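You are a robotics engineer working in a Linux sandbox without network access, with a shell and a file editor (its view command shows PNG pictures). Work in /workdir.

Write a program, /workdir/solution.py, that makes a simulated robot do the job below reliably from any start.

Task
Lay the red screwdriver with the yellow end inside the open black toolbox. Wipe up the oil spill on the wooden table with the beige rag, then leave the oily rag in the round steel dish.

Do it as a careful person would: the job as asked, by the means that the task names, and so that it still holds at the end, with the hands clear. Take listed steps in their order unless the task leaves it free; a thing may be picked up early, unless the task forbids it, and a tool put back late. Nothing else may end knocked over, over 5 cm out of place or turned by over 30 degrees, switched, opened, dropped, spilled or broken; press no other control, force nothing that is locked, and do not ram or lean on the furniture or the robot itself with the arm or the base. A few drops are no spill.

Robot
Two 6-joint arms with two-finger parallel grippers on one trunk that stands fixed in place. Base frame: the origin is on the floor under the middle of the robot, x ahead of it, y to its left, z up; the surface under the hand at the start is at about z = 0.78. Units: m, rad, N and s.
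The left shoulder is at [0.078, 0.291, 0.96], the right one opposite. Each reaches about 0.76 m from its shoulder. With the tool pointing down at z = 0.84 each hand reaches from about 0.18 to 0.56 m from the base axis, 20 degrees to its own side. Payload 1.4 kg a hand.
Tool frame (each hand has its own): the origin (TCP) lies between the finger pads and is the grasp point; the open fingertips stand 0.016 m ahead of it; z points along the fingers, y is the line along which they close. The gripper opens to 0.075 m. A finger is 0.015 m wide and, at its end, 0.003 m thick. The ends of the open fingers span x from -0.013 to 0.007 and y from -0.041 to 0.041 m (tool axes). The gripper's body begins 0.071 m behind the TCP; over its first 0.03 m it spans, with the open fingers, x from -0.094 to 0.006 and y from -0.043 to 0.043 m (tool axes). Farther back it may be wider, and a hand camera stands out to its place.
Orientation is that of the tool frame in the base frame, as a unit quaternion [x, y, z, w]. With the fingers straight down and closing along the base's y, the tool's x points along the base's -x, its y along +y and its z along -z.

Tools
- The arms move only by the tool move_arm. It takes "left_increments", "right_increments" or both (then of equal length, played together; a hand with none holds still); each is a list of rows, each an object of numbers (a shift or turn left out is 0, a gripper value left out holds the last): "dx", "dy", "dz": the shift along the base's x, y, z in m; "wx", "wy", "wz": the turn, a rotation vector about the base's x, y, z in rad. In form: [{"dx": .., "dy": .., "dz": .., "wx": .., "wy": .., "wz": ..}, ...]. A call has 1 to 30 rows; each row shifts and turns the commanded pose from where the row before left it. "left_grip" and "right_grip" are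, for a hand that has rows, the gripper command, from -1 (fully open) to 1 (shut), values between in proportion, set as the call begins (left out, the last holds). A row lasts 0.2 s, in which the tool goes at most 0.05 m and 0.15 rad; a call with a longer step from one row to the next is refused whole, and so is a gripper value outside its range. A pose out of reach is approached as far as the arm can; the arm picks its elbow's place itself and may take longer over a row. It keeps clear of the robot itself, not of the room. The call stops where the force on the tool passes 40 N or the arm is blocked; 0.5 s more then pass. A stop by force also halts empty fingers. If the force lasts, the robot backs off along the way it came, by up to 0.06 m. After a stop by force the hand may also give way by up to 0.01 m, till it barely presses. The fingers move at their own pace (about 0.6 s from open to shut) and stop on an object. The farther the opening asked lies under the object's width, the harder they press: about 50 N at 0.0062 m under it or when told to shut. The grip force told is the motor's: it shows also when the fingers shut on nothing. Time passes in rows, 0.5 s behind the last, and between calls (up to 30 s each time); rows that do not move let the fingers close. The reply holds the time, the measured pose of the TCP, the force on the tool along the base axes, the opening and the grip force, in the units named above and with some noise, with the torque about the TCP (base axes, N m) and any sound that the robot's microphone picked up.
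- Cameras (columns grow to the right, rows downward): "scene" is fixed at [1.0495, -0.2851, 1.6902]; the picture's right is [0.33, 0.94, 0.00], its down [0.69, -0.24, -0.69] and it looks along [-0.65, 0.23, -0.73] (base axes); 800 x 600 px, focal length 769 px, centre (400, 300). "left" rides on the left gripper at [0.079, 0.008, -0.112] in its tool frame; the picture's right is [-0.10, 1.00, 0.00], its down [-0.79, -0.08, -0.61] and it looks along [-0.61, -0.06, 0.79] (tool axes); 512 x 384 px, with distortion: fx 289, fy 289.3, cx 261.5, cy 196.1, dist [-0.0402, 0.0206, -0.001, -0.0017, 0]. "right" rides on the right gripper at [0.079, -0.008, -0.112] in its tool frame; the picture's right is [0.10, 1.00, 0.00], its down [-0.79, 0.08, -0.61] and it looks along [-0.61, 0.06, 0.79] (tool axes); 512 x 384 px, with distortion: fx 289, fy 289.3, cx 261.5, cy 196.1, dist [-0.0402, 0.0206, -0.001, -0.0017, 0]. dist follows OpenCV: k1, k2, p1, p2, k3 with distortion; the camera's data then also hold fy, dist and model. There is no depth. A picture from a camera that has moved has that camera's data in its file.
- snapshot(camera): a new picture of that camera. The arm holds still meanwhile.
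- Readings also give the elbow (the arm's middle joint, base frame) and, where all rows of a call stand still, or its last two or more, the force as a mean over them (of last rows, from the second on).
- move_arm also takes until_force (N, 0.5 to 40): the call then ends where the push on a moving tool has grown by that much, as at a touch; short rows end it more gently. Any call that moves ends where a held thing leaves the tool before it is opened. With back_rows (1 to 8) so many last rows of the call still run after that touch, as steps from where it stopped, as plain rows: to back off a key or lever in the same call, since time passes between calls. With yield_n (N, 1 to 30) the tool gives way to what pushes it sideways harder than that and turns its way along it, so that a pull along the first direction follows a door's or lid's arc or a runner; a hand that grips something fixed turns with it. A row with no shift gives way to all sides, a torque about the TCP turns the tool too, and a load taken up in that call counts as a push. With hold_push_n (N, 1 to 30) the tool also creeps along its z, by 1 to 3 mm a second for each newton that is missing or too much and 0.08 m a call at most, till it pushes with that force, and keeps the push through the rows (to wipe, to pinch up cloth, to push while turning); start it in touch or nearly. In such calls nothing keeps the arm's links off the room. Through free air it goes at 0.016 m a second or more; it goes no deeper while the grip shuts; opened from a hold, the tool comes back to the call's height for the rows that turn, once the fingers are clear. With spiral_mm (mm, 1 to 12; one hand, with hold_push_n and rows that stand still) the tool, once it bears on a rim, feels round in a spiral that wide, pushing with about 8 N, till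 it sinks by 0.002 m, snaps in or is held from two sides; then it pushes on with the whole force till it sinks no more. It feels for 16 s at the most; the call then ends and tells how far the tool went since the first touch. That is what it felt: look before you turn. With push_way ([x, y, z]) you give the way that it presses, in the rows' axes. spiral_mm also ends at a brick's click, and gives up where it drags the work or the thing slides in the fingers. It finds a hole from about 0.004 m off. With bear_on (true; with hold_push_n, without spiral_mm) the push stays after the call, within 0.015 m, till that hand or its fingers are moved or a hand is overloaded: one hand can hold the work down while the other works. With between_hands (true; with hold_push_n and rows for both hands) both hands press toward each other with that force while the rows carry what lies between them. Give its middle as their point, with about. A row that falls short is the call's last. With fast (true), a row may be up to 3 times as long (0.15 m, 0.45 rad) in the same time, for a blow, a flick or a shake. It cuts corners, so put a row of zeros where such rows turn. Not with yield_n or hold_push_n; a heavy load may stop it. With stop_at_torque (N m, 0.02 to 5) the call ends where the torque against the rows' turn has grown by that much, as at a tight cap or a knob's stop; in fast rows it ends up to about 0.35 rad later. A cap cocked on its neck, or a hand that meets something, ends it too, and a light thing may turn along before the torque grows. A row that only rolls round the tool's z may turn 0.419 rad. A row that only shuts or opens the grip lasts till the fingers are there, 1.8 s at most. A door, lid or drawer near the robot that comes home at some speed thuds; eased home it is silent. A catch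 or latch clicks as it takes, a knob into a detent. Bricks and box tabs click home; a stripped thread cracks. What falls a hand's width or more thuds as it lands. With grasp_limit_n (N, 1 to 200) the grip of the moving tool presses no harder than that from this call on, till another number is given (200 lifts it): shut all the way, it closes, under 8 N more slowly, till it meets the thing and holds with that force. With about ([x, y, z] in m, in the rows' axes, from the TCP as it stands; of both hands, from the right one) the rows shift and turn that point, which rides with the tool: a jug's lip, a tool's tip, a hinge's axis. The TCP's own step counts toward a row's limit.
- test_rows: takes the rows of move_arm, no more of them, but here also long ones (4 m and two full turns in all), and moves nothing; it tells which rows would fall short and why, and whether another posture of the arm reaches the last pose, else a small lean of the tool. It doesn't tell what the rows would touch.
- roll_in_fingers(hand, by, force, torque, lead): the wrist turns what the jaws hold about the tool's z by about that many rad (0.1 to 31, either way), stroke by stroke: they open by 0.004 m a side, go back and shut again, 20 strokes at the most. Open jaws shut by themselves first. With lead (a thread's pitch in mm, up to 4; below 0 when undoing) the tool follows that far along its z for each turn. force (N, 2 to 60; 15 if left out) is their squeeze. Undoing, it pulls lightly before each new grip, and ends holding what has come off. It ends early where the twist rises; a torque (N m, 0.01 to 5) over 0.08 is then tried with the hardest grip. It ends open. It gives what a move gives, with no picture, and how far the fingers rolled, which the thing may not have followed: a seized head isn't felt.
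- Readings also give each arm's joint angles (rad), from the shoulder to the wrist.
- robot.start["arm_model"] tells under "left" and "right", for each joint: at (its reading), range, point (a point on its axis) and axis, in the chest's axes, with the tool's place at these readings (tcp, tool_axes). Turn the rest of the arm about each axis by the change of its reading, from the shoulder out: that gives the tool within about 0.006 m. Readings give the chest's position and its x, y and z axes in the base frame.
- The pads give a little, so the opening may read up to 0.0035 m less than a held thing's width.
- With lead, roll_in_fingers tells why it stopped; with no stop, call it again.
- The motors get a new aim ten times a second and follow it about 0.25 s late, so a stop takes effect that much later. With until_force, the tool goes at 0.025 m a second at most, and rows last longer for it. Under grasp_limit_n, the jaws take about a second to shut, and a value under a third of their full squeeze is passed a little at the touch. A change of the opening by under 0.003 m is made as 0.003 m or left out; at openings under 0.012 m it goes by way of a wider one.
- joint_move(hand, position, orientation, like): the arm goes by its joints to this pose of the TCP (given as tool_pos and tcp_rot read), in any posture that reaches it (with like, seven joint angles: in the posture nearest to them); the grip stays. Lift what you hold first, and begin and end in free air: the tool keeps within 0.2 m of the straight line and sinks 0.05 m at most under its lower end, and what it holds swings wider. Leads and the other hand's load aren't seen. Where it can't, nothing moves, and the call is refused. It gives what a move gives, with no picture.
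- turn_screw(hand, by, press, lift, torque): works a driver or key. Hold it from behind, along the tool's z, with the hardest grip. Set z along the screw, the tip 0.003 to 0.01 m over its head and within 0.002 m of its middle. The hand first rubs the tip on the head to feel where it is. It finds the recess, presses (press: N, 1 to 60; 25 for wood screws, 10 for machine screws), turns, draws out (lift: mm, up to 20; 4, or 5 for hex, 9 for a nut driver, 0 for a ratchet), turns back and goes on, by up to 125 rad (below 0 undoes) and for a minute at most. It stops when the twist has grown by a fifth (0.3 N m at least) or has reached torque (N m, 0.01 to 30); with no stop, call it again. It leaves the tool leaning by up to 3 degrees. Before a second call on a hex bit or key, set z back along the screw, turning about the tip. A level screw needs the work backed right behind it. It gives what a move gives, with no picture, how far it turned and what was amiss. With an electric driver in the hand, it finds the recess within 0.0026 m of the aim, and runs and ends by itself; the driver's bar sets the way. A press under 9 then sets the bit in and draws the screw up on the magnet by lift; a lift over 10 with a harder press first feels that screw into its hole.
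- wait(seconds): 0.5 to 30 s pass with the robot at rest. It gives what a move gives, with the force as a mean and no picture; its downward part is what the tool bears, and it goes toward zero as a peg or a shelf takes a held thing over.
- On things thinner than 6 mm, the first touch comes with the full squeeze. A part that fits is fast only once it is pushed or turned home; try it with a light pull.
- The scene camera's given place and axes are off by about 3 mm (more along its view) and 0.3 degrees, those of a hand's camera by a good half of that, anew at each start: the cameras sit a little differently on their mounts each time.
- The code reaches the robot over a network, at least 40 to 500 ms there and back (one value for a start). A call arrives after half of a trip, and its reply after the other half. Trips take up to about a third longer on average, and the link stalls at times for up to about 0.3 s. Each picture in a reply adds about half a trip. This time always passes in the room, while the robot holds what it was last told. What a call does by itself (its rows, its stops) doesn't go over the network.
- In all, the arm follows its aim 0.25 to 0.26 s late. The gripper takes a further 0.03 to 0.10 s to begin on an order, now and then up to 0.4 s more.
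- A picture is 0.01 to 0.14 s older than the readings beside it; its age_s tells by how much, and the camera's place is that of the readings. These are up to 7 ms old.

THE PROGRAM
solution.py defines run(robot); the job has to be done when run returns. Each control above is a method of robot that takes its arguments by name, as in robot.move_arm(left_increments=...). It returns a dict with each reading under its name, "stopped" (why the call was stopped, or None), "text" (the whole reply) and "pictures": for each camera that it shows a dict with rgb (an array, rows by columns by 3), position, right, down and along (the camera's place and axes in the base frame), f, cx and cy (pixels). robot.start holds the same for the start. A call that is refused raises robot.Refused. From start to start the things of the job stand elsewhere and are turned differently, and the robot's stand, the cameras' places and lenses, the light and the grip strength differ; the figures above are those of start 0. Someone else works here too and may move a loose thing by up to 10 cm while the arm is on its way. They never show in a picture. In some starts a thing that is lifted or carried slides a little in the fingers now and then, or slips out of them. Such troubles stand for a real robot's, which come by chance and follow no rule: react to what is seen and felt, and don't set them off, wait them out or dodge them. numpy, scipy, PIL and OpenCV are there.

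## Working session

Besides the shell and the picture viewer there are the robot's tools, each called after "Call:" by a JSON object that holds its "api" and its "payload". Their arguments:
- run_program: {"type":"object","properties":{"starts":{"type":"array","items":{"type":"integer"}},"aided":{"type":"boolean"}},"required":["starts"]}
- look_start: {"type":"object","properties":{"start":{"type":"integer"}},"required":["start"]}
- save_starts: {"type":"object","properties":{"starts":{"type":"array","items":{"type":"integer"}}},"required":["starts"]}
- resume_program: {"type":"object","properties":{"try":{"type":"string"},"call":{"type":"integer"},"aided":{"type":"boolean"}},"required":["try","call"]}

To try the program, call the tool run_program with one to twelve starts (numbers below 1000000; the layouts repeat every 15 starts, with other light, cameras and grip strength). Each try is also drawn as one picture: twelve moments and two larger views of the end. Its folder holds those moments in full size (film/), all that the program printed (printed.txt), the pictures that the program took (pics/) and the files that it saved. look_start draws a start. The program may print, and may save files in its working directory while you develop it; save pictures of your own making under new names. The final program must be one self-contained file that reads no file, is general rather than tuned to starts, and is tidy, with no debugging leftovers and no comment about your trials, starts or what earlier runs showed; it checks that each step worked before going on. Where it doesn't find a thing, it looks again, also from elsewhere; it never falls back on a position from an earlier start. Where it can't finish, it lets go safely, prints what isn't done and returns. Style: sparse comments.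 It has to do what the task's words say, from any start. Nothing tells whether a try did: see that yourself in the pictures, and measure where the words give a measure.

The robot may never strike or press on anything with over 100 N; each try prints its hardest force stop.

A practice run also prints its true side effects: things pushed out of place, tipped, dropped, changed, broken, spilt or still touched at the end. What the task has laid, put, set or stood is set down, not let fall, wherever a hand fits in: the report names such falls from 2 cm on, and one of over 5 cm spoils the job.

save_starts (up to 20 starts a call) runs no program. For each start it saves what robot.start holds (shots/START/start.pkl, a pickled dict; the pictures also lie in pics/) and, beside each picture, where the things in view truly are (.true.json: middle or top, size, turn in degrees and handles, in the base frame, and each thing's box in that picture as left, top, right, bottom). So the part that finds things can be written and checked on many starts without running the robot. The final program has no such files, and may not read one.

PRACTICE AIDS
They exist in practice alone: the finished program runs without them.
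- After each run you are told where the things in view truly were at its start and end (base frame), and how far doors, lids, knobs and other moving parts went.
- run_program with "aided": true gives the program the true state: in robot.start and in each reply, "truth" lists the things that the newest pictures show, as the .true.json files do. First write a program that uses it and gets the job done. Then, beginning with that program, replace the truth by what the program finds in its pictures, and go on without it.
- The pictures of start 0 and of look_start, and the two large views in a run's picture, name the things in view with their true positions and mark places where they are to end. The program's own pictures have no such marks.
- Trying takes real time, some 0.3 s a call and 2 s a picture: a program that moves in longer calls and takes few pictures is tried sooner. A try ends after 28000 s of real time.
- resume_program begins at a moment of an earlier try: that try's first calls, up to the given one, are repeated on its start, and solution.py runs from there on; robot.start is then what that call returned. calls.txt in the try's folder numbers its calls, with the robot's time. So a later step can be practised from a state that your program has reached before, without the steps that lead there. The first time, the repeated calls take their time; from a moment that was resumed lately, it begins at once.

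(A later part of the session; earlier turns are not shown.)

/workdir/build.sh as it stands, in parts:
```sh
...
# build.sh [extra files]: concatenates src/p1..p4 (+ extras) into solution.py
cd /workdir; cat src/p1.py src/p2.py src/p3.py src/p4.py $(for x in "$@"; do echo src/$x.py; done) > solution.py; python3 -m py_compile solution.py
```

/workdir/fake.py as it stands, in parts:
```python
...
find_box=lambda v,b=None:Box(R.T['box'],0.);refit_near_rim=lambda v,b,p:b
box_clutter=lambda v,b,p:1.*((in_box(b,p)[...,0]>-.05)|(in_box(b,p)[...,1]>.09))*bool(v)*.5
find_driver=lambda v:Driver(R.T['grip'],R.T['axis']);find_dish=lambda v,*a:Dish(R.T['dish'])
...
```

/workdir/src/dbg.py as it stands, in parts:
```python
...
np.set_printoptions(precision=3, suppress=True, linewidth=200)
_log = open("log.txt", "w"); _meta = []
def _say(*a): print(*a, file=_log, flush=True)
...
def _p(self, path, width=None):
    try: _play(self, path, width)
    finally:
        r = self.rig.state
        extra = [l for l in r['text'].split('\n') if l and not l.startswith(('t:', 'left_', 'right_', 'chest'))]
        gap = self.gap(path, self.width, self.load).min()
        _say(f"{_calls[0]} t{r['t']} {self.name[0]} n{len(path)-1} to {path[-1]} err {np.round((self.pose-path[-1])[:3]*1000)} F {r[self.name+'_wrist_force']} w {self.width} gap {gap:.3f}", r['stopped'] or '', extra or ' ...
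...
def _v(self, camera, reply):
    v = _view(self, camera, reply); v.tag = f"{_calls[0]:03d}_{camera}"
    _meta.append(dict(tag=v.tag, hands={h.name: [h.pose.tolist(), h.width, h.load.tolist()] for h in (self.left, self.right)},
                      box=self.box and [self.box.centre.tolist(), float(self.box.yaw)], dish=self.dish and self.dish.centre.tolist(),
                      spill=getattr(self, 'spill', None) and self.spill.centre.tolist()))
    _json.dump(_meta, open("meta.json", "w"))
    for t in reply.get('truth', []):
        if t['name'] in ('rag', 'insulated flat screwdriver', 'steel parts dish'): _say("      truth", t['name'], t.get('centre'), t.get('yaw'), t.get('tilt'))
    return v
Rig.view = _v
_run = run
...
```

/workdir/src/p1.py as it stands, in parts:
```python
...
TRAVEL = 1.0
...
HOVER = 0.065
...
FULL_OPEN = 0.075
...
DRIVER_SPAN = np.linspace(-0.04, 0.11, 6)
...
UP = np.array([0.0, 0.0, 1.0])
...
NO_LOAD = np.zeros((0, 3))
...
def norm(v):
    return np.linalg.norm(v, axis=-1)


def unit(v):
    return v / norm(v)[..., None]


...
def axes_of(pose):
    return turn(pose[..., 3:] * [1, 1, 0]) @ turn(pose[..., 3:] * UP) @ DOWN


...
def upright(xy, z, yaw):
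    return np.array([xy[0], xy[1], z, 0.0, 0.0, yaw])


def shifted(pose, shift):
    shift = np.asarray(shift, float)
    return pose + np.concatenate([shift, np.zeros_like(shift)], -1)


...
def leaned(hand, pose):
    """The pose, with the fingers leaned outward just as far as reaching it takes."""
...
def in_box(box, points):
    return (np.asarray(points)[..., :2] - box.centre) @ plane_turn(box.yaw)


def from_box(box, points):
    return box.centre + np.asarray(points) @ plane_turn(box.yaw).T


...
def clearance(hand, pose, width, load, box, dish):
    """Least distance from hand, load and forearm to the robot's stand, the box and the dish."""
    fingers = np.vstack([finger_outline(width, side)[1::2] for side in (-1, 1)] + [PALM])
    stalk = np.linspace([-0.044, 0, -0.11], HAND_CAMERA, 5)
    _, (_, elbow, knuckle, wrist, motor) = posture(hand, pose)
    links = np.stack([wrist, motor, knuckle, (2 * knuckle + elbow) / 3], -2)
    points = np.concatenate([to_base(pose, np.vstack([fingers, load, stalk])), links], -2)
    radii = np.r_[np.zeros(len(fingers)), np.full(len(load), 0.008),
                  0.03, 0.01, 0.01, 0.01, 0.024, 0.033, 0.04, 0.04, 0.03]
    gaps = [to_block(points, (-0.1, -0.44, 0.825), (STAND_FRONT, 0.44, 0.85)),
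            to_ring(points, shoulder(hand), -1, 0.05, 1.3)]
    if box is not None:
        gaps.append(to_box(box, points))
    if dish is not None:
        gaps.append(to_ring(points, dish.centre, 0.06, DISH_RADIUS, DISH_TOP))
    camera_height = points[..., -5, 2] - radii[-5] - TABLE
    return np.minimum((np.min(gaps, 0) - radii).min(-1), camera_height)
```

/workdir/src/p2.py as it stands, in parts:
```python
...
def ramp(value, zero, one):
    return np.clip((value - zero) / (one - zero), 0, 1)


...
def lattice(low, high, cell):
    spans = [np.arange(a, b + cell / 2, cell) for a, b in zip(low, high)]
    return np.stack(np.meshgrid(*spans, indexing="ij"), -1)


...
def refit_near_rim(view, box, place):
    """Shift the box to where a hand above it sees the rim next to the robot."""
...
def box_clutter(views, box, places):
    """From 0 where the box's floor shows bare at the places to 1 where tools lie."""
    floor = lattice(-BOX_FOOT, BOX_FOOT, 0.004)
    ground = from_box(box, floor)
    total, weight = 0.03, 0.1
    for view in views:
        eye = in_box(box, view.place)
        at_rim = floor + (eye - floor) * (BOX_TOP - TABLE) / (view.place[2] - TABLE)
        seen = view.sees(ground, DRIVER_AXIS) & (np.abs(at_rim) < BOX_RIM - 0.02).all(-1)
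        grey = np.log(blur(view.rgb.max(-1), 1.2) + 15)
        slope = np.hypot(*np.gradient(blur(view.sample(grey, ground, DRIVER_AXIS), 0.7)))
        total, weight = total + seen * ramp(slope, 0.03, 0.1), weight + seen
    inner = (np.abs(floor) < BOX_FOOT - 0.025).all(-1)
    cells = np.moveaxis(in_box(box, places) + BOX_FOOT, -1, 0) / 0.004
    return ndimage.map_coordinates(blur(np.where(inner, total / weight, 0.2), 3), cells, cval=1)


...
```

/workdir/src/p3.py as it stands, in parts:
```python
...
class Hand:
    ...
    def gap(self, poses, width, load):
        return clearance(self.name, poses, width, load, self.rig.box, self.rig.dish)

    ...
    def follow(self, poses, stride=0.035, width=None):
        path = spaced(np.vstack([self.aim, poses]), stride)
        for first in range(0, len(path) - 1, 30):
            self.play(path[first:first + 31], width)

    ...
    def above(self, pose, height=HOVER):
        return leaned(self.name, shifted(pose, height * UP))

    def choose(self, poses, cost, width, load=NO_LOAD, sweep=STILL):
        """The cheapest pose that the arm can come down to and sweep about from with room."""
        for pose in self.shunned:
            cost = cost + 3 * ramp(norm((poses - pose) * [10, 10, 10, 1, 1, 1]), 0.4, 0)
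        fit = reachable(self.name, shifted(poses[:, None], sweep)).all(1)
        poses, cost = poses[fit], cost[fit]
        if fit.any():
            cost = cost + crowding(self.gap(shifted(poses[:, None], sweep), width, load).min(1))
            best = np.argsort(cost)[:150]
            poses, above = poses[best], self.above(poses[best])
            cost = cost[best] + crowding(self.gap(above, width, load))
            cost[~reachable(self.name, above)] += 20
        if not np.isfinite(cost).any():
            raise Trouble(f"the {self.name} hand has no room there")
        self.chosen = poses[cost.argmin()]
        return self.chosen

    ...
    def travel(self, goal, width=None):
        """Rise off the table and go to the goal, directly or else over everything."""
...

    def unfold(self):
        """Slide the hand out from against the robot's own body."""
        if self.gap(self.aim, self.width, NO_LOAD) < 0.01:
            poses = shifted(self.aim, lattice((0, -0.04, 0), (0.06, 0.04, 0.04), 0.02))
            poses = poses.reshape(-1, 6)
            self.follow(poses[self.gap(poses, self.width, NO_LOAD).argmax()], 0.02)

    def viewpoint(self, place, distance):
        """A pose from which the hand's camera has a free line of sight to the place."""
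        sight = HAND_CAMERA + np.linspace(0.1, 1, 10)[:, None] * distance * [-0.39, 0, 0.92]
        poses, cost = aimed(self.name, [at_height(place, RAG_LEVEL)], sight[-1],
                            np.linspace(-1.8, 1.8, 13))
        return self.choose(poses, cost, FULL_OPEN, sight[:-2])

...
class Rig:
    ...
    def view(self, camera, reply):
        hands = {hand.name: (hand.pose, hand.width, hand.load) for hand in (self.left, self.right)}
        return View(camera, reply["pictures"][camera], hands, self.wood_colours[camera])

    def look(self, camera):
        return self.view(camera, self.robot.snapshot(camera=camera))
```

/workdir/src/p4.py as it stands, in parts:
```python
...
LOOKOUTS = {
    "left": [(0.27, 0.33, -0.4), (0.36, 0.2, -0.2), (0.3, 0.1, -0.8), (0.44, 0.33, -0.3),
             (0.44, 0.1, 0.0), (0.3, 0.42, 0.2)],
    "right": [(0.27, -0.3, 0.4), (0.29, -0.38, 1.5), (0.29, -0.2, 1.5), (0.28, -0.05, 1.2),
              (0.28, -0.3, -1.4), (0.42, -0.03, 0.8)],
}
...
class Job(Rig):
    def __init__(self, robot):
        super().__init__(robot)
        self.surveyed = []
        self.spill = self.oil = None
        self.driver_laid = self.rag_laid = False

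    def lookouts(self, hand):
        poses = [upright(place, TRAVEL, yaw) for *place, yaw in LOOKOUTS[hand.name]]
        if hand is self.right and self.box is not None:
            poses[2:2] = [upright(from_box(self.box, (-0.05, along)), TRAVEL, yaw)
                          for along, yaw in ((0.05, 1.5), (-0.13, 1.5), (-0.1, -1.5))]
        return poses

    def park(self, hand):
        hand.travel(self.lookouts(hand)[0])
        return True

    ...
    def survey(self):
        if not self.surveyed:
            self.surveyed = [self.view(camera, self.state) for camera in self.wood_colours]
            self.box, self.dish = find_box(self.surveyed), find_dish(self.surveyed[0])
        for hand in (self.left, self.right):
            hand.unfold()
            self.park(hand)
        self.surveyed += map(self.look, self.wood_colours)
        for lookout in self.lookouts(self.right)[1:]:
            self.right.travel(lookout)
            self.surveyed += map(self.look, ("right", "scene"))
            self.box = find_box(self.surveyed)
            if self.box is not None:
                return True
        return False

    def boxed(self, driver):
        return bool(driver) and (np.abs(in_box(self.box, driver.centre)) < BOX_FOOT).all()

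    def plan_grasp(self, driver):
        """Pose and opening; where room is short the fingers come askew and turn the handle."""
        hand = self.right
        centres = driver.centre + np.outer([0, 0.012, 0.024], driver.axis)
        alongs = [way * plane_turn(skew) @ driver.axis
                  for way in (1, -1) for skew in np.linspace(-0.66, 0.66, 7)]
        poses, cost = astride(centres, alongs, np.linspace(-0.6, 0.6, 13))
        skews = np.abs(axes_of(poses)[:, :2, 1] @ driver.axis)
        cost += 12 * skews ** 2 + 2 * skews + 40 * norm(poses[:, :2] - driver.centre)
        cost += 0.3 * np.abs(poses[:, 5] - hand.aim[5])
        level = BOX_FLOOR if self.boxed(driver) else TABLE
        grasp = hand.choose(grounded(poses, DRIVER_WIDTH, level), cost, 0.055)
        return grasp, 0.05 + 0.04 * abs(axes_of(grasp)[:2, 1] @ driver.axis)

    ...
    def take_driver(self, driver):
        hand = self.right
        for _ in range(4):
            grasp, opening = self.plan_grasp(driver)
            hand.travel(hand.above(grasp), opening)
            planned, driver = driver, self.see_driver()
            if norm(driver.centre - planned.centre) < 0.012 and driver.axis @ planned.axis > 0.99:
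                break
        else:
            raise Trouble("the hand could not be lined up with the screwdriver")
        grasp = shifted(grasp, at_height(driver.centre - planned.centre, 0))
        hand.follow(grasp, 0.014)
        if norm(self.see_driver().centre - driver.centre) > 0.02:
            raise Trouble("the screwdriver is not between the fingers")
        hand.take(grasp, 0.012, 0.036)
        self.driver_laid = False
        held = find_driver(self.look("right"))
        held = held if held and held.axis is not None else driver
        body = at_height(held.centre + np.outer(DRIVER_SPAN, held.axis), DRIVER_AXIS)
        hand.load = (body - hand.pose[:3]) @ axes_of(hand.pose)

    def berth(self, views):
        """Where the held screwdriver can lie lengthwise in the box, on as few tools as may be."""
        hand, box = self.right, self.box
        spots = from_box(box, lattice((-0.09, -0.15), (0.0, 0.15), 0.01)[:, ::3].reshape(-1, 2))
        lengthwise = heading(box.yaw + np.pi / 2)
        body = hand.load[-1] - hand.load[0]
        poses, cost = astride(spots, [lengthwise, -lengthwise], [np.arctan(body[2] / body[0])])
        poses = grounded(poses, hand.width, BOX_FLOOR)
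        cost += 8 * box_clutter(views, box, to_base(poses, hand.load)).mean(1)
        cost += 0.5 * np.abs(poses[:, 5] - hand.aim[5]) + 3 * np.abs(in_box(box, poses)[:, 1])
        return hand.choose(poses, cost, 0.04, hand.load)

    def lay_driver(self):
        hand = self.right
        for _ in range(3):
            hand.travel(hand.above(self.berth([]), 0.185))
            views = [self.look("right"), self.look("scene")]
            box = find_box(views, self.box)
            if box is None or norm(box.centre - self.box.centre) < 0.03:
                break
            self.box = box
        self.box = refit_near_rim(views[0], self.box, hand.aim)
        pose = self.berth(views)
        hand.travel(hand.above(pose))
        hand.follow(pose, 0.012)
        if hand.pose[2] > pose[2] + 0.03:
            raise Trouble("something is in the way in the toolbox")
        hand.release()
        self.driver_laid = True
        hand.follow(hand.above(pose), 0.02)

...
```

```bash
cd /workdir && python3 - <<'EOF'
s=open('src/p1.py').read()
s=s.replace("(-0.1, -0.44, 0.825)","(-0.1, -0.44, 0)").replace("-1, 0.05, 1.3)","-1, 0.05, 1.0)")
open('src/p1.py','w').write(s)
s=open('src/p2.py').read()
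s=s.replace("total, weight = 0.03, 0.1","total, weight = 0.07, 0.1").replace("total / weight, 0.2), 3)","total / weight, 0.2), 2.5)")
open('src/p2.py','w').write(s)
s=open('src/p3.py').read()
old=s[s.index('    def unfold('):s.index('    def viewpoint(')]
s=s.replace(old,'''    def slide_clear(self, low, high):
        """Shift the hand, between these bounds, to where it and its load have room."""
        shifts = lattice(low, high, 0.015).reshape(-1, 3)
        poses = leaned(self.name, shifted(self.aim, shifts[:, None] * [[0.6], [1.0]]))
        room = np.minimum(self.gap(poses, self.width, self.load), 0.025).sum(1)
        self.follow(poses[(room - 0.1 * norm(shifts[:, :2])).argmax()], 0.03)

    def unfold(self):
        if self.gap(self.aim, self.width, NO_LOAD) < 0.005:
            self.slide_clear((0, -0.045, 0), (0.06, 0.045, 0.03))

''')
s=s.replace('''        return self.choose(poses, cost, FULL_OPEN, sight[:-2])''','''        return self.choose(poses, cost, FULL_OPEN, sight[:-2])''')
s=s.replace('''        for pose in self.shunned:
''','''        cost = cost + 0.4 * np.abs(poses[:, 5] - self.aim[5])
        for pose in self.shunned:
''').replace("            cost = cost + 3 * ramp(","            cost += 3 * ramp(")
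open('src/p3.py','w').write(s)
s=open('src/p4.py').read()
s=s.replace('''        cost += 0.3 * np.abs(poses[:, 5] - hand.aim[5])
''','')
s=s.replace("cost += 0.5 * np.abs(poses[:, 5] - hand.aim[5]) + 3 * np.abs(in_box(box, poses)[:, 1])","cost += 5 * np.abs(in_box(box, poses)[:, 1])")
old=s[s.index('        held = find_driver('):s.index('    def berth(')]
s=s.replace(old,'''        axes = axes_of(grasp)
        along = unit(np.cross(axes[:, 1], UP))
        along *= np.sign(along[:2] @ driver.axis)
        span = DRIVER_SPAN + (driver.centre - grasp[:2]) @ driver.axis
        hand.load = np.outer(span, along @ axes) + [0, 0, 0.005]
        hand.slide_clear((-0.045, -0.03, HOVER), (0.045, 0.03, HOVER))

''')
old=s[s.index('        for lookout in self.lookouts(self.right)[1:]:'):s.index('    def boxed(')]
s=s.replace(old,'''        for *place, yaw in LOOKOUTS["right"][1:]:
            self.right.travel(upright(place, TRAVEL, yaw))
            self.surveyed += map(self.look, ("right", "scene"))
            self.box = find_box(self.surveyed)
            if self.box is not None:
                self.box_views = [view for view in self.surveyed if view.name == "scene"][-2:]
                self.right.travel(self.over_box(-0.08, np.pi / 2))
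                return self.check_box()
        return False

    def check_box(self):
        """From above the toolbox: take its exact place, and tell whether it stands as thought."""
        views = [self.look("right"), self.look("scene")]
        box = find_box(views, self.box)
        if box is not None and norm(box.centre - self.box.centre) > 0.03:
            self.box, self.box_views = box, views
            return False
        self.box = refit_near_rim(views[0], self.box, self.right.aim)
        self.box_views += views
        return True

''')
old=s[s.index('    def lookouts('):s.index('    def park(')]
s=s.replace(old,'''    def over_box(self, along, yaw):
        return upright(from_box(self.box, (-0.06, along)), TRAVEL, self.box.yaw + yaw)

    def lookouts(self, hand):
        poses = [upright(place, TRAVEL, yaw) for *place, yaw in LOOKOUTS[hand.name]]
        if hand is self.right and self.box is not None:
            poses[2:2] = map(self.over_box, (0.1, -0.08, -0.1), (1.5, 1.5, -1.5))
        return poses

''')
s=s.replace("        self.surveyed = []\n","        self.surveyed, self.box_views = [], []\n")
s=s.replace("def berth(self, views):","def berth(self):").replace("box_clutter(views, box,","box_clutter(self.box_views, box,")
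old=s[s.index('            hand.travel(hand.above(self.berth([])'):s.index('        hand.travel(hand.above(pose))\n        hand.follow(pose, 0.012)')]
s=s.replace(old,'''            hand.travel(hand.above(self.berth(), 0.185))
            if self.check_box():
                break
        pose = self.berth()
''')
open('src/p4.py','w').write(s)
s=open('src/dbg.py').read()
s=s.replace("'right_', 'chest'))]","'right_', 'chest', 'left joints', 'right joints'))]")
s=s.replace('''    for t in reply.get('truth', []):
        if t['name'] in ('rag', 'insulated flat screwdriver', 'steel parts dish'): _say("      truth", t['name'], t.get('centre'), t.get('yaw'), t.get('tilt'))
''','''    for t in reply.get('truth', []):
        if t['name'] in ('rag', 'insulated flat screwdriver', 'steel parts dish') and _last.get(t['name']) != t.get('centre'):
            _last[t['name']] = t.get('centre'); _say("      truth", t['name'], t.get('centre'), t.get('yaw'), t.get('tilt'), t.get('corners', ''))
''').replace("_meta = []","_meta = []; _last = {}")
open('src/dbg.py','w').write(s)
EOF
./build.sh dbg only1; python3 fake.py 6 7 12 13;  V=1 python3 fake.py 7 | head -5
```

```text
6 {'left': 305, 'right': 169} worst (0.02, 'slide_clear/take_driver') room 0.07 1s grasp [ 0.796 -0.303 -0.403  2.643] place [-0.05  -0.023] [-0.5    0.     1.571] pinch [ 0.001 -0.002] [-0.114 -0.404 -0.274] 
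7 {'left': 315, 'right': 165} worst (-0.008, 'slide_clear/take_driver') room 0.08 2s grasp [ 0.794  0.055 -0.237 -0.387] place [-0.05   0.002] [-0.2    0.    -1.571] pinch [0.014 0.001] [-0.002 -0.18  -0.011] 
12 {'left': 316, 'right': 163} worst (-0.01, 'slide_clear/take_driver') room 0.06 2s grasp [ 0.8   -0.067  0.506  1.118] place [-0.05   0.003] [-0.3    0.     1.571] pinch [0.014 0.001] [-0.002 -0.18  -0.011] 
13 {'left': 303, 'right': 155} worst (0.011, 'wipe/clean_up') room 0.06 1s grasp [ 0.794  0.069 -0.157  1.368] place [-0.05  -0.001] [0.1   0.    1.571] pinch [-0.02   0.024] [-0.034 -0.659 -0.052] 
left 3 [ 0.3    0.358  0.873  0.015 -0.681 -0.268] gap 0.003 room 0.22 ['follow', 'slide_clear', 'unfold', 'survey']
left 7 [ 0.27  0.33  1.    0.    0.   -0.4 ] gap 0.052 room 0.14 ['follow', 'travel', 'park', 'survey']
right 3 [ 0.286 -0.357  0.874 -0.    -0.685  0.262] gap -0.000 room 0.21 ['follow', 'slide_clear', 'unfold', 'survey']
right 7 [ 0.27 -0.3   1.    0.   -0.    0.4 ] gap 0.029 room 0.14 ['follow', 'travel', 'park', 'survey']
right 10 [ 0.29 -0.38  1.    0.   -0.    1.5 ] gap 0.055 room 0.13 ['follow', 'travel', 'survey', 'persist']
```

Call:
{"api": "run_program", "payload": {"starts": [7,12,9,13], "aided": true}}

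```text
start 7: the program ran to its end; ended at 74 s after 47 calls; force stops 1, the hardest at 40 N; side effects: none; picture: runs/013_start7/film.png
truly, at the start (base frame, m): insulated flat screwdriver middle [0.22, -0.158, 0.792], turned 146.0 degrees; toolbox top [0.48, -0.29, 0.784], turned -180.0 degrees; rag middle [0.571, 0.293, 0.793], its own corners [[0.547, 0.232, 0.781], [0.448, 0.335, 0.794], [0.546, 0.315, 0.805], [0.705, 0.224, 0.781]], 27% lying open; parts dish top [0.234, 0.189, 0.794], turned 118.0 degrees; steel parts dish middle [0.234, 0.189, 0.801], turned 118.0 degrees; chair-end toolbox latch middle [0.33, -0.495, 0.873], turned to 165.0 degrees (shut 0.0, open 165.0); large adjustable wrench middle [0.468, -0.33, 0.794], turned -94.0 degrees; toolbox middle [0.476, -0.29, 0.855], turned -180.0 degrees; front-end toolbox latch middle [0.33, -0.085, 0.873], turned to 165.0 degrees (shut 0.0, open 165.0); large adjustable wrench jaw middle [0.429, -0.474, 0.796], slid to 0.032 (shut 0.0, open 0.044); large adjustable wrench worm middle [0.451, -0.446, 0.796], turned to 1858.1 degrees (shut 0.0, open 2555.0); small adjustable wrench middle [0.402, -0.1, 0.79], turned 90.0 degrees; medium adjustable wrench middle [0.551, -0.345, 0.792], turned -93.0 degrees; large ratchet middle [0.44, -0.084, 0.798], turned -90.0 degrees; medium adjustable wrench jaw middle [0.526, -0.462, 0.794], slid to 0.0208 (shut 0.0, open 0.035); teal flat screwdriver middle [0.505, -0.114, 0.792], turned -97.0 degrees
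truly, at the end (base frame, m): insulated flat screwdriver middle [0.422, -0.287, 0.796], turned 89.0 degrees; toolbox top [0.48, -0.29, 0.784], turned -180.0 degrees; rag middle [0.571, 0.293, 0.793], its own corners [[0.547, 0.232, 0.781], [0.448, 0.335, 0.794], [0.546, 0.315, 0.805], [0.705, 0.224, 0.781]], 27% lying open; parts dish top [0.234, 0.189, 0.794], turned 118.0 degrees; chair-end toolbox latch middle [0.33, -0.495, 0.873], turned to 165.0 degrees (shut 0.0, open 165.0); steel parts dish middle [0.234, 0.189, 0.801], turned 118.0 degrees; toolbox middle [0.476, -0.29, 0.855], turned -180.0 degrees; front-end toolbox latch middle [0.33, -0.085, 0.873], turned to 165.0 degrees (shut 0.0, open 165.0); large adjustable wrench middle [0.468, -0.33, 0.794], turned -94.0 degrees; large adjustable wrench worm middle [0.451, -0.446, 0.796], turned to 1858.1 degrees (shut 0.0, open 2555.0); large adjustable wrench jaw middle [0.429, -0.474, 0.796], slid to 0.032 (shut 0.0, open 0.044); small adjustable wrench middle [0.402, -0.1, 0.79], turned 90.0 degrees; medium adjustable wrench middle [0.551, -0.345, 0.792], turned -93.0 degrees; large ratchet middle [0.44, -0.084, 0.798], turned -90.0 degrees; medium adjustable wrench worm middle [0.538, -0.438, 0.793], turned to 1509.7 degrees (shut 0.0, open 2555.0); medium adjustable wrench jaw middle [0.526, -0.462, 0.794], slid to 0.0208 (shut 0.0, open 0.035)
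truly, parts that move: chair-end toolbox latch turns from 0 (shut) to 165 (open) degrees: 165 at the start, 165 to 165 on the way, 165 at the end; front-end toolbox latch turns from 0 (shut) to 165 (open) degrees: 165 at the start, 165 to 165 on the way, 165 at the end; large adjustable wrench jaw slides from 0 (shut) to 44 (open) mm: 32 at the start, 32 to 32 on the way, 32 at the end; large adjustable wrench worm turns from 0 (shut) to 2555 (open) degrees: 1858.1 at the start, 1858.1 to 1858.1 on the way, 1858.1 at the end; medium adjustable wrench jaw slides from 0 (shut) to 35 (open) mm: 20.8 at the start, 20.8 to 20.8 on the way, 20.8 at the end; medium adjustable wrench worm turns from 0 (shut) to 2555 (open) degrees: 1509.7 at the start, 1509.7 to 1509.7 on the way, 1509.7 at the end; small adjustable wrench jaw slides from 0 (shut) to 23 (open) mm: 10.7 at the start, 10.7 to 10.7 on the way, 10.7 at the end; toolbox lid turns from 0 (shut) to 112 (open) degrees: 112 at the start, 112 to 112 on the way, 112 at the end
Trying again: the right arm stopped: stopped in row 5 (right hand): the force on the tool passed its limit at 40 N (the readings are from after the stop); the commanded pose is now the measured one.
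Not done: the oil is not all wiped up.
Not done: the rag is not in the dish.
calls 47 cpu 9

start 12: the program ran to its end; ended at 50 s after 34 calls; force stops 0; side effects: none; picture: runs/013_start12/film.png
truly, at the start (base frame, m): insulated flat screwdriver middle [0.184, 0.014, 0.792], turned -107.0 degrees; toolbox top [0.48, -0.29, 0.784], turned -180.0 degrees; rag middle [0.571, 0.293, 0.793], its own corners [[0.547, 0.232, 0.781], [0.448, 0.335, 0.794], [0.546, 0.315, 0.805], [0.705, 0.224, 0.781]], 27% lying open; parts dish top [0.234, 0.235, 0.794], turned -115.0 degrees; steel parts dish middle [0.234, 0.235, 0.801], turned -115.0 degrees; chair-end toolbox latch middle [0.33, -0.495, 0.873], turned to 165.0 degrees (shut 0.0, open 165.0); toolbox middle [0.476, -0.29, 0.855], turned -180.0 degrees; large adjustable wrench middle [0.468, -0.33, 0.794], turned -94.0 degrees; front-end toolbox latch middle [0.33, -0.085, 0.873], turned to 165.0 degrees (shut 0.0, open 165.0); large ratchet lever middle [0.453, -0.169, 0.803], turned to 25.0 degrees (shut -25.0, open 25.0); small adjustable wrench middle [0.402, -0.1, 0.79], turned 90.0 degrees; medium adjustable wrench middle [0.551, -0.345, 0.792], turned -93.0 degrees; large ratchet middle [0.44, -0.084, 0.798], turned -90.0 degrees; small adjustable wrench worm middle [0.407, -0.037, 0.79], turned to 1161.3 degrees (shut 0.0, open 2555.0); small adjustable wrench jaw middle [0.411, -0.02, 0.791], slid to 0.0107 (shut 0.0, open 0.023); short extension bar middle [0.48, -0.065, 0.792], turned -90.0 degrees
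truly, at the end (base frame, m): insulated flat screwdriver middle [0.459, -0.461, 0.818], turned -82.0 degrees; toolbox top [0.48, -0.29, 0.784], turned -180.0 degrees; rag middle [0.571, 0.293, 0.793], its own corners [[0.547, 0.232, 0.781], [0.448, 0.335, 0.794], [0.546, 0.315, 0.805], [0.705, 0.224, 0.781]], 27% lying open; parts dish top [0.234, 0.235, 0.794], turned -115.0 degrees; steel parts dish middle [0.234, 0.235, 0.801], turned -115.0 degrees; chair-end toolbox latch middle [0.33, -0.495, 0.873], turned to 165.0 degrees (shut 0.0, open 165.0); front-end toolbox latch middle [0.33, -0.085, 0.873], turned to 165.0 degrees (shut 0.0, open 165.0); toolbox middle [0.476, -0.29, 0.855], turned -180.0 degrees; large adjustable wrench middle [0.468, -0.33, 0.794], turned -94.0 degrees; large ratchet lever middle [0.453, -0.169, 0.803], turned to 25.0 degrees (shut -25.0, open 25.0); small adjustable wrench middle [0.402, -0.1, 0.79], turned 90.0 degrees; large ratchet middle [0.44, -0.084, 0.798], turned -90.0 degrees; medium adjustable wrench middle [0.551, -0.345, 0.792], turned -93.0 degrees; medium adjustable wrench worm middle [0.538, -0.438, 0.793], turned to 1509.7 degrees (shut 0.0, open 2555.0); medium adjustable wrench jaw middle [0.526, -0.462, 0.794], slid to 0.0208 (shut 0.0, open 0.035); small adjustable wrench worm middle [0.407, -0.037, 0.79], turned to 1161.3 degrees (shut 0.0, open 2555.0)
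truly, parts that move: chair-end toolbox latch turns from 0 (shut) to 165 (open) degrees: 165 at the start, 165 to 165 on the way, 165 at the end; front-end toolbox latch turns from 0 (shut) to 165 (open) degrees: 165 at the start, 165 to 165 on the way, 165 at the end; large ratchet lever turns from -25 (shut) to 25 (open) degrees: 25 at the start, 25 to 25 on the way, 25 at the end; small adjustable wrench worm turns from 0 (shut) to 2555 (open) degrees: 1161.3 at the start, 1161.3 to 1161.3 on the way, 1161.3 at the end; small adjustable wrench jaw slides from 0 (shut) to 23 (open) mm: 10.7 at the start, 10.7 to 10.7 on the way, 10.7 at the end; medium adjustable wrench jaw slides from 0 (shut) to 35 (open) mm: 20.8 at the start, 20.8 to 20.8 on the way, 20.8 at the end; medium adjustable wrench worm turns from 0 (shut) to 2555 (open) degrees: 1509.7 at the start, 1509.7 to 1509.7 on the way, 1509.7 at the end; large adjustable wrench jaw slides from 0 (shut) to 44 (open) mm: 32 at the start, 32 to 32 on the way, 32 at the end
Not done: the oil is not all wiped up.
Not done: the rag is not in the dish.
calls 34 cpu 9

start 9: the program ran to its end; ended at 58 s after 47 calls; force stops 0; side effects: none; picture: runs/013_start9/film.png
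truly, at the start (base frame, m): insulated flat screwdriver middle [0.342, -0.194, 0.792], turned -142.0 degrees; toolbox top [0.58, -0.29, 0.784], turned -180.0 degrees; rag middle [0.671, 0.294, 0.793], its own corners [[0.647, 0.232, 0.781], [0.548, 0.335, 0.794], [0.646, 0.315, 0.805], [0.805, 0.225, 0.781]], 27% lying open; parts dish top [0.391, 0.253, 0.794], turned -107.0 degrees; front-end toolbox latch middle [0.43, -0.085, 0.873], turned to 165.0 degrees (shut 0.0, open 165.0); steel parts dish middle [0.391, 0.253, 0.801], turned -107.0 degrees; small adjustable wrench middle [0.502, -0.099, 0.79], turned 90.0 degrees; small adjustable wrench worm middle [0.507, -0.037, 0.79], turned to 1161.3 degrees (shut 0.0, open 2555.0); small adjustable wrench jaw middle [0.511, -0.019, 0.791], slid to 0.0107 (shut 0.0, open 0.023); large ratchet middle [0.54, -0.084, 0.798], turned -90.0 degrees; large ratchet lever middle [0.553, -0.169, 0.803], turned to 25.0 degrees (shut -25.0, open 25.0); short extension bar middle [0.58, -0.065, 0.792], turned -90.0 degrees; teal flat screwdriver middle [0.605, -0.114, 0.792], turned -97.0 degrees; brown cross-head screwdriver middle [0.64, -0.115, 0.796], turned -90.0 degrees; toolbox middle [0.576, -0.29, 0.855], turned -180.0 degrees
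truly, at the end (base frame, m): insulated flat screwdriver middle [0.529, -0.323, 0.796], turned -90.0 degrees; toolbox top [0.58, -0.29, 0.784], turned -180.0 degrees; rag middle [0.671, 0.294, 0.793], its own corners [[0.647, 0.232, 0.781], [0.548, 0.335, 0.794], [0.646, 0.315, 0.805], [0.805, 0.225, 0.781]], 27% lying open; parts dish top [0.391, 0.253, 0.794], turned -107.0 degrees; steel parts dish middle [0.391, 0.253, 0.801], turned -107.0 degrees; chair-end toolbox latch middle [0.43, -0.495, 0.873], turned to 165.0 degrees (shut 0.0, open 165.0); front-end toolbox latch middle [0.43, -0.085, 0.873], turned to 165.0 degrees (shut 0.0, open 165.0); toolbox middle [0.576, -0.29, 0.855], turned -180.0 degrees; large adjustable wrench middle [0.569, -0.329, 0.794], turned -95.0 degrees; large ratchet lever middle [0.555, -0.169, 0.803], turned to 25.0 degrees (shut -25.0, open 25.0); large adjustable wrench jaw middle [0.529, -0.474, 0.796], slid to 0.032 (shut 0.0, open 0.044); large adjustable wrench worm middle [0.551, -0.446, 0.796], turned to 1858.1 degrees (shut 0.0, open 2555.0); small adjustable wrench middle [0.502, -0.099, 0.79], turned 90.0 degrees; large ratchet middle [0.54, -0.084, 0.798], turned -90.0 degrees; small adjustable wrench worm middle [0.507, -0.037, 0.79], turned to 1161.3 degrees (shut 0.0, open 2555.0); small adjustable wrench jaw middle [0.511, -0.019, 0.791], slid to 0.0107 (shut 0.0, open 0.023)
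truly, parts that move: front-end toolbox latch turns from 0 (shut) to 165 (open) degrees: 165 at the start, 165 to 165 on the way, 165 at the end; small adjustable wrench worm turns from 0 (shut) to 2555 (open) degrees: 1161.3 at the start, 1161.3 to 1161.3 on the way, 1161.3 at the end; small adjustable wrench jaw slides from 0 (shut) to 23 (open) mm: 10.7 at the start, 10.7 to 10.7 on the way, 10.7 at the end; large ratchet lever turns from -25 (shut) to 25 (open) degrees: 25 at the start, 25 to 25 on the way, 25 at the end; large adjustable wrench jaw slides from 0 (shut) to 44 (open) mm: 32 at the start, 32 to 32 on the way, 32 at the end; large adjustable wrench worm turns from 0 (shut) to 2555 (open) degrees: 1858.1 at the start, 1858.1 to 1858.1 on the way, 1858.1 at the end; chair-end toolbox latch turns from 0 (shut) to 165 (open) degrees: 165 at the start, 165 to 165 on the way, 165 at the end; medium adjustable wrench jaw slides from 0 (shut) to 35 (open) mm: 20.8 at the start, 20.8 to 20.8 on the way, 20.8 at the end
Trying again: the screwdriver is no longer under the hand.
Not done: the oil is not all wiped up.
Not done: the rag is not in the dish.
calls 47 cpu 9

start 13: the program ran to its end; ended at 73 s after 53 calls; force stops 0; side effects: none; picture: runs/013_start13/film.png
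truly, at the start (base frame, m): insulated flat screwdriver middle [0.39, -0.181, 0.792], turned -102.0 degrees; toolbox top [0.63, -0.34, 0.784], turned -180.0 degrees; rag middle [0.721, 0.243, 0.793], its own corners [[0.697, 0.182, 0.781], [0.598, 0.285, 0.794], [0.696, 0.265, 0.805], [0.855, 0.174, 0.781]], 27% lying open; parts dish top [0.422, 0.244, 0.794], turned 136.0 degrees; steel parts dish middle [0.422, 0.244, 0.801], turned 136.0 degrees; chair-end toolbox latch middle [0.48, -0.545, 0.873], turned to 165.0 degrees (shut 0.0, open 165.0); large adjustable wrench jaw middle [0.579, -0.524, 0.796], slid to 0.032 (shut 0.0, open 0.044); front-end toolbox latch middle [0.48, -0.135, 0.873], turned to 165.0 degrees (shut 0.0, open 165.0); large adjustable wrench worm middle [0.601, -0.496, 0.796], turned to 1858.1 degrees (shut 0.0, open 2555.0); large adjustable wrench middle [0.618, -0.38, 0.794], turned -94.0 degrees; toolbox middle [0.626, -0.34, 0.855], turned -180.0 degrees
truly, at the end (base frame, m): insulated flat screwdriver middle [0.601, -0.413, 0.813], turned -91.0 degrees; toolbox top [0.63, -0.34, 0.784], turned -180.0 degrees; rag middle [0.721, 0.243, 0.793], its own corners [[0.697, 0.182, 0.781], [0.598, 0.285, 0.794], [0.696, 0.265, 0.805], [0.855, 0.174, 0.781]], 27% lying open; parts dish top [0.422, 0.244, 0.794], turned 136.0 degrees; steel parts dish middle [0.422, 0.244, 0.801], turned 136.0 degrees; front-end toolbox latch middle [0.48, -0.135, 0.873], turned to 165.0 degrees (shut 0.0, open 165.0); small adjustable wrench middle [0.552, -0.15, 0.79], turned 90.0 degrees; toolbox middle [0.626, -0.34, 0.855], turned -180.0 degrees; large adjustable wrench middle [0.618, -0.38, 0.794], turned -94.0 degrees; large ratchet middle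 [0.59, -0.134, 0.798], turned -90.0 degrees; large adjustable wrench jaw middle [0.579, -0.524, 0.796], slid to 0.032 (shut 0.0, open 0.044); large adjustable wrench worm middle [0.601, -0.496, 0.796], turned to 1858.1 degrees (shut 0.0, open 2555.0)
truly, parts that move: chair-end toolbox latch turns from 0 (shut) to 165 (open) degrees: 165 at the start, 165 to 165 on the way, 165 at the end; large adjustable wrench jaw slides from 0 (shut) to 44 (open) mm: 32 at the start, 32 to 32 on the way, 32 at the end; front-end toolbox latch turns from 0 (shut) to 165 (open) degrees: 165 at the start, 165 to 165 on the way, 165 at the end; large adjustable wrench worm turns from 0 (shut) to 2555 (open) degrees: 1858.1 at the start, 1858.1 to 1858.1 on the way, 1858.1 at the end; medium adjustable wrench worm turns from 0 (shut) to 2555 (open) degrees: 1509.7 at the start, 1509.7 to 1509.7 on the way, 1509.7 at the end; medium adjustable wrench jaw slides from 0 (shut) to 35 (open) mm: 20.8 at the start, 20.8 to 20.8 on the way, 20.8 at the end; toolbox lid turns from 0 (shut) to 112 (open) degrees: 112 at the start, 112 to 112 on the way, 112 at the end; small adjustable wrench worm turns from 0 (shut) to 2555 (open) degrees: 1161.3 at the start, 1161.3 to 1161.3 on the way, 1161.3 at the end
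Trying again: the screwdriver is no longer under the hand.
Trying again: the screwdriver is no longer under the hand.
Trying again: something is in the way in the toolbox.
Not done: the oil is not all wiped up.
Not done: the rag is not in the dish.
calls 53 cpu 11
```

```bash
cd /workdir && cat build.sh && wc -l src/*.py && cat src/p1.py
```

```text
#!/bin/bash
# build.sh [extra files]: concatenates src/p1..p4 (+ extras) into solution.py
cd /workdir; cat src/p1.py src/p2.py src/p3.py src/p4.py $(for x in "$@"; do echo src/$x.py; done) > solution.py; python3 -m py_compile solution.py
   53 src/dbg.py
    1 src/only1.py
  214 src/p1.py
  309 src/p2.py
  198 src/p3.py
  345 src/p4.py
   35 src/x1.py
   28 src/x2.py
   19 src/x3.py
   72 src/x_base.py
 1274 total
"""Lay the red screwdriver in the toolbox, wipe up the oil, leave the rag in the dish."""
from collections import namedtuple
from itertools import product

import cv2
import numpy as np
from scipy import ndimage
from scipy.spatial import ConvexHull
from scipy.spatial.transform import Rotation

TABLE = 0.78
TRAVEL = 1.0
CARRY = 0.975
HOVER = 0.065
PRESS = 0.005
TIP = 0.016
FULL_OPEN = 0.075
STAND_FRONT = 0.16

BOX_RIM = np.array([0.14, 0.335])
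BOX_FOOT = np.array([0.12, 0.317])
BOX_TOP = TABLE + 0.15
BOX_FLOOR = TABLE + 0.004
DISH_RADIUS = 0.073
DISH_TOP = TABLE + 0.042
DISH_FLOOR = TABLE + 0.014
DRIVER_AXIS = TABLE + 0.012
DRIVER_SPAN = np.linspace(-0.04, 0.11, 6)
DRIVER_WIDTH = 0.027
RAG_LEVEL = TABLE + 0.018

SIDE = {"left": 1, "right": -1}
UP = np.array([0.0, 0.0, 1.0])
DOWN = np.diag([-1.0, 1.0, -1.0])
NO_LOAD = np.zeros((0, 3))
STILL = np.zeros((1, 3))
UPPER_ARM, FOREARM, FOREARM_KINK = 0.264, 0.2522, 0.2402
JOINT_RANGE = np.array([[-2.5, 2.5], [-1.53, 2.05], [0.45, 3.05],
                        [-1.535, 1.535], [0.04, 3.1], [-2.059, 2.059]])

Box = namedtuple("Box", "centre yaw")
Dish = namedtuple("Dish", "centre")
Driver = namedtuple("Driver", "centre axis")
Patch = namedtuple("Patch", "centre points area whole")


# Geometry. A pose is (x, y, z, lean about x, lean about y, yaw) of a downward tool.

def norm(v):
    return np.linalg.norm(v, axis=-1)


def unit(v):
    return v / norm(v)[..., None]


def heading(angle):
    return np.stack([np.cos(angle), np.sin(angle)], -1)


def plane_turn(angle):
    return np.array([heading(angle), heading(angle + np.pi / 2)]).T


def at_height(xy, z):
    xy = np.asarray(xy, float)[..., :2]
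    return np.concatenate([xy, np.full(xy.shape[:-1] + (1,), z)], -1)


def turn(vectors):
    vectors = np.asarray(vectors, float)
    return Rotation.from_rotvec(vectors.reshape(-1, 3)).as_matrix().reshape(vectors.shape + (3,))


def axes_of(pose):
    return turn(pose[..., 3:] * [1, 1, 0]) @ turn(pose[..., 3:] * UP) @ DOWN


def pose_of(place, axes):
    back = -axes[..., 2]
    lean = np.cross(UP, back) / np.sinc(np.arccos(np.clip(back[..., 2:], -1, 1)) / np.pi)
    rest = turn(-lean) @ axes @ DOWN
    yaw = np.arctan2(rest[..., 1, :1], rest[..., 0, :1])
    return np.concatenate([np.broadcast_to(place, lean.shape), lean[..., :2], yaw], -1)


def upright(xy, z, yaw):
    return np.array([xy[0], xy[1], z, 0.0, 0.0, yaw])


def shifted(pose, shift):
    shift = np.asarray(shift, float)
    return pose + np.concatenate([shift, np.zeros_like(shift)], -1)


def shoulder(hand):
    return np.array([0.06, 0.3 * SIDE[hand], 0.96])


def bearing(hand, place):
    away = np.asarray(place)[..., :2] - shoulder(hand)[:2]
    return np.arctan2(away[..., 1], away[..., 0])


def posture(hand, pose):
    """Room to the joint limits (rad), and the places of shoulder, elbow and wrist parts."""
    x, y, z = np.moveaxis(axes_of(pose), -1, 0)
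    wrist = pose[..., :3] - 0.1663 * z - 0.044 * x
    swing = bearing(hand, wrist)
    out = at_height(heading(swing), 0)
    across = np.cross(UP, out)
    pitch = np.arctan2(-z[..., 2], (z * out).sum(-1))
    link = np.cos(pitch)[..., None] * out - np.sin(pitch)[..., None] * UP
    motor = np.cross(link, across)
    root = shoulder(hand) + 0.02 * out
    knuckle = wrist - 0.074 * link
    far, high = ((knuckle - root) * out).sum(-1), (knuckle - root)[..., 2]
    fold = (far ** 2 + high ** 2 - UPPER_ARM ** 2 - FOREARM ** 2) / (2 * UPPER_ARM * FOREARM)
    bend = np.arccos(np.clip(fold, -1, 1))
    lift = np.arctan2(far, high) - np.arctan2(np.sin(bend), UPPER_ARM / FOREARM + np.cos(bend))
    joints = np.stack([swing, lift, bend + FOREARM_KINK,
                       pitch - lift - bend - FOREARM_KINK + np.pi / 2,
                       np.arccos((z * across).sum(-1)),
                       np.arctan2((y * motor).sum(-1), -(x * motor).sum(-1))], -1)
    room = np.minimum(joints - JOINT_RANGE[:, 0], JOINT_RANGE[:, 1] - joints).min(-1)
    elbow = root + UPPER_ARM * (np.sin(lift)[..., None] * out + np.cos(lift)[..., None] * UP)
    return room, (root, elbow, knuckle, wrist, wrist + 0.07 * motor)


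def reachable(hand, pose):
    return (posture(hand, pose)[0] > 0.06) & (np.abs(pose[..., 5] - bearing(hand, pose)) < 2.6)


def leaned(hand, pose):
    """The pose, with the fingers leaned outward just as far as reaching it takes."""
    step = np.zeros_like(pose)
    step[..., 3:5] = heading(bearing(hand, pose) - np.pi / 2)
    amounts = np.arange(0, 1.1, 0.02)
    room = posture(hand, pose[..., None, :] + amounts[:, None] * step[..., None, :])[0]
    return pose + amounts[np.minimum(room, 0.061).argmax(-1)][..., None] * step


def finger_outline(width, side):
    levels = [(TIP, 0.007, -0.013, 0.004), (-0.022, 0.007, -0.04, 0.013),
              (-0.058, 0.008, -0.094, 0.025), (-0.072, 0.008, -0.094, 0.025)]
    return np.array([[x, side * (width / 2 + y), z] for z, front, back, thick in levels
                     for x in (front, (front + back) / 2, back) for y in (0, thick)])


PALM = np.array(list(product((0.006, -0.044, -0.094), (-0.043, 0.043), (-0.066, -0.1))))
HAND_CAMERA = np.array([0.086, 0.0, -0.121])


def to_base(pose, points):
    return pose[..., None, :3] + points @ np.swapaxes(axes_of(pose), -1, -2)


def grounded(pose, width, level):
    """The pose slid along the fingers till their lowest corner presses lightly on the level."""
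    tips = np.vstack([finger_outline(width, side)[:6] for side in (-1, 1)])
    height = to_base(pose, tips)[..., 2].min(-1, keepdims=True) - level
    along = axes_of(pose)[..., 2]
    return shifted(pose, -along * height / along[..., 2:] - PRESS * UP)


def to_block(points, low, high):
    gap = np.maximum(np.subtract(low, points), np.subtract(points, high))
    return norm(np.maximum(gap, 0)) + np.minimum(gap.max(-1), 0)


def to_ring(points, xy, inner, outer, top):
    section = np.stack([norm(points[..., :2] - xy[:2]), points[..., 2]], -1)
    return to_block(section, (inner, 0), (outer, top))


def in_box(box, points):
    return (np.asarray(points)[..., :2] - box.centre) @ plane_turn(box.yaw)


def from_box(box, points):
    return box.centre + np.asarray(points) @ plane_turn(box.yaw).T


def to_box(box, points):
    """Distance to the toolbox's walls, latches and open lid."""
    local = np.concatenate([in_box(box, points), points[..., 2:]], -1)
    local[..., 1] = np.abs(local[..., 1])
    depth = BOX_TOP - local[..., 2]
    inner = BOX_RIM - 0.011 - 0.1 * np.maximum(depth, 0)[..., None]
    inside = (inner - np.abs(local[..., :2])).min(-1)
    walls = np.where(inside > 0, np.hypot(inside, np.minimum(depth, 0)),
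                     to_block(local, (-BOX_RIM[0], -1, 0), (*BOX_RIM, BOX_TOP)))
    latch = to_block(local, (-0.158, 0.165, BOX_TOP - 0.085), (-0.135, 0.245, BOX_TOP - 0.025))
    lid = to_block(local, (BOX_RIM[0], -1, 0), (0.36, BOX_RIM[1], BOX_TOP + 0.27))
    return np.minimum(walls, np.minimum(latch, lid))


def clearance(hand, pose, width, load, box, dish):
    """Least distance from hand, load and forearm to the robot's stand, the box and the dish."""
    fingers = np.vstack([finger_outline(width, side)[1::2] for side in (-1, 1)] + [PALM])
    stalk = np.linspace([-0.044, 0, -0.11], HAND_CAMERA, 5)
    _, (_, elbow, knuckle, wrist, motor) = posture(hand, pose)
    links = np.stack([wrist, motor, knuckle, (2 * knuckle + elbow) / 3], -2)
    points = np.concatenate([to_base(pose, np.vstack([fingers, load, stalk])), links], -2)
    radii = np.r_[np.zeros(len(fingers)), np.full(len(load), 0.008),
                  0.03, 0.01, 0.01, 0.01, 0.024, 0.033, 0.04, 0.04, 0.03]
    gaps = [to_block(points, (-0.1, -0.44, 0), (STAND_FRONT, 0.44, 0.85)),
            to_ring(points, shoulder(hand), -1, 0.05, 1.0)]
    if box is not None:
        gaps.append(to_box(box, points))
    if dish is not None:
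        gaps.append(to_ring(points, dish.centre, 0.06, DISH_RADIUS, DISH_TOP))
    camera_height = points[..., -5, 2] - radii[-5] - TABLE
    return np.minimum((np.min(gaps, 0) - radii).min(-1), camera_height)
```

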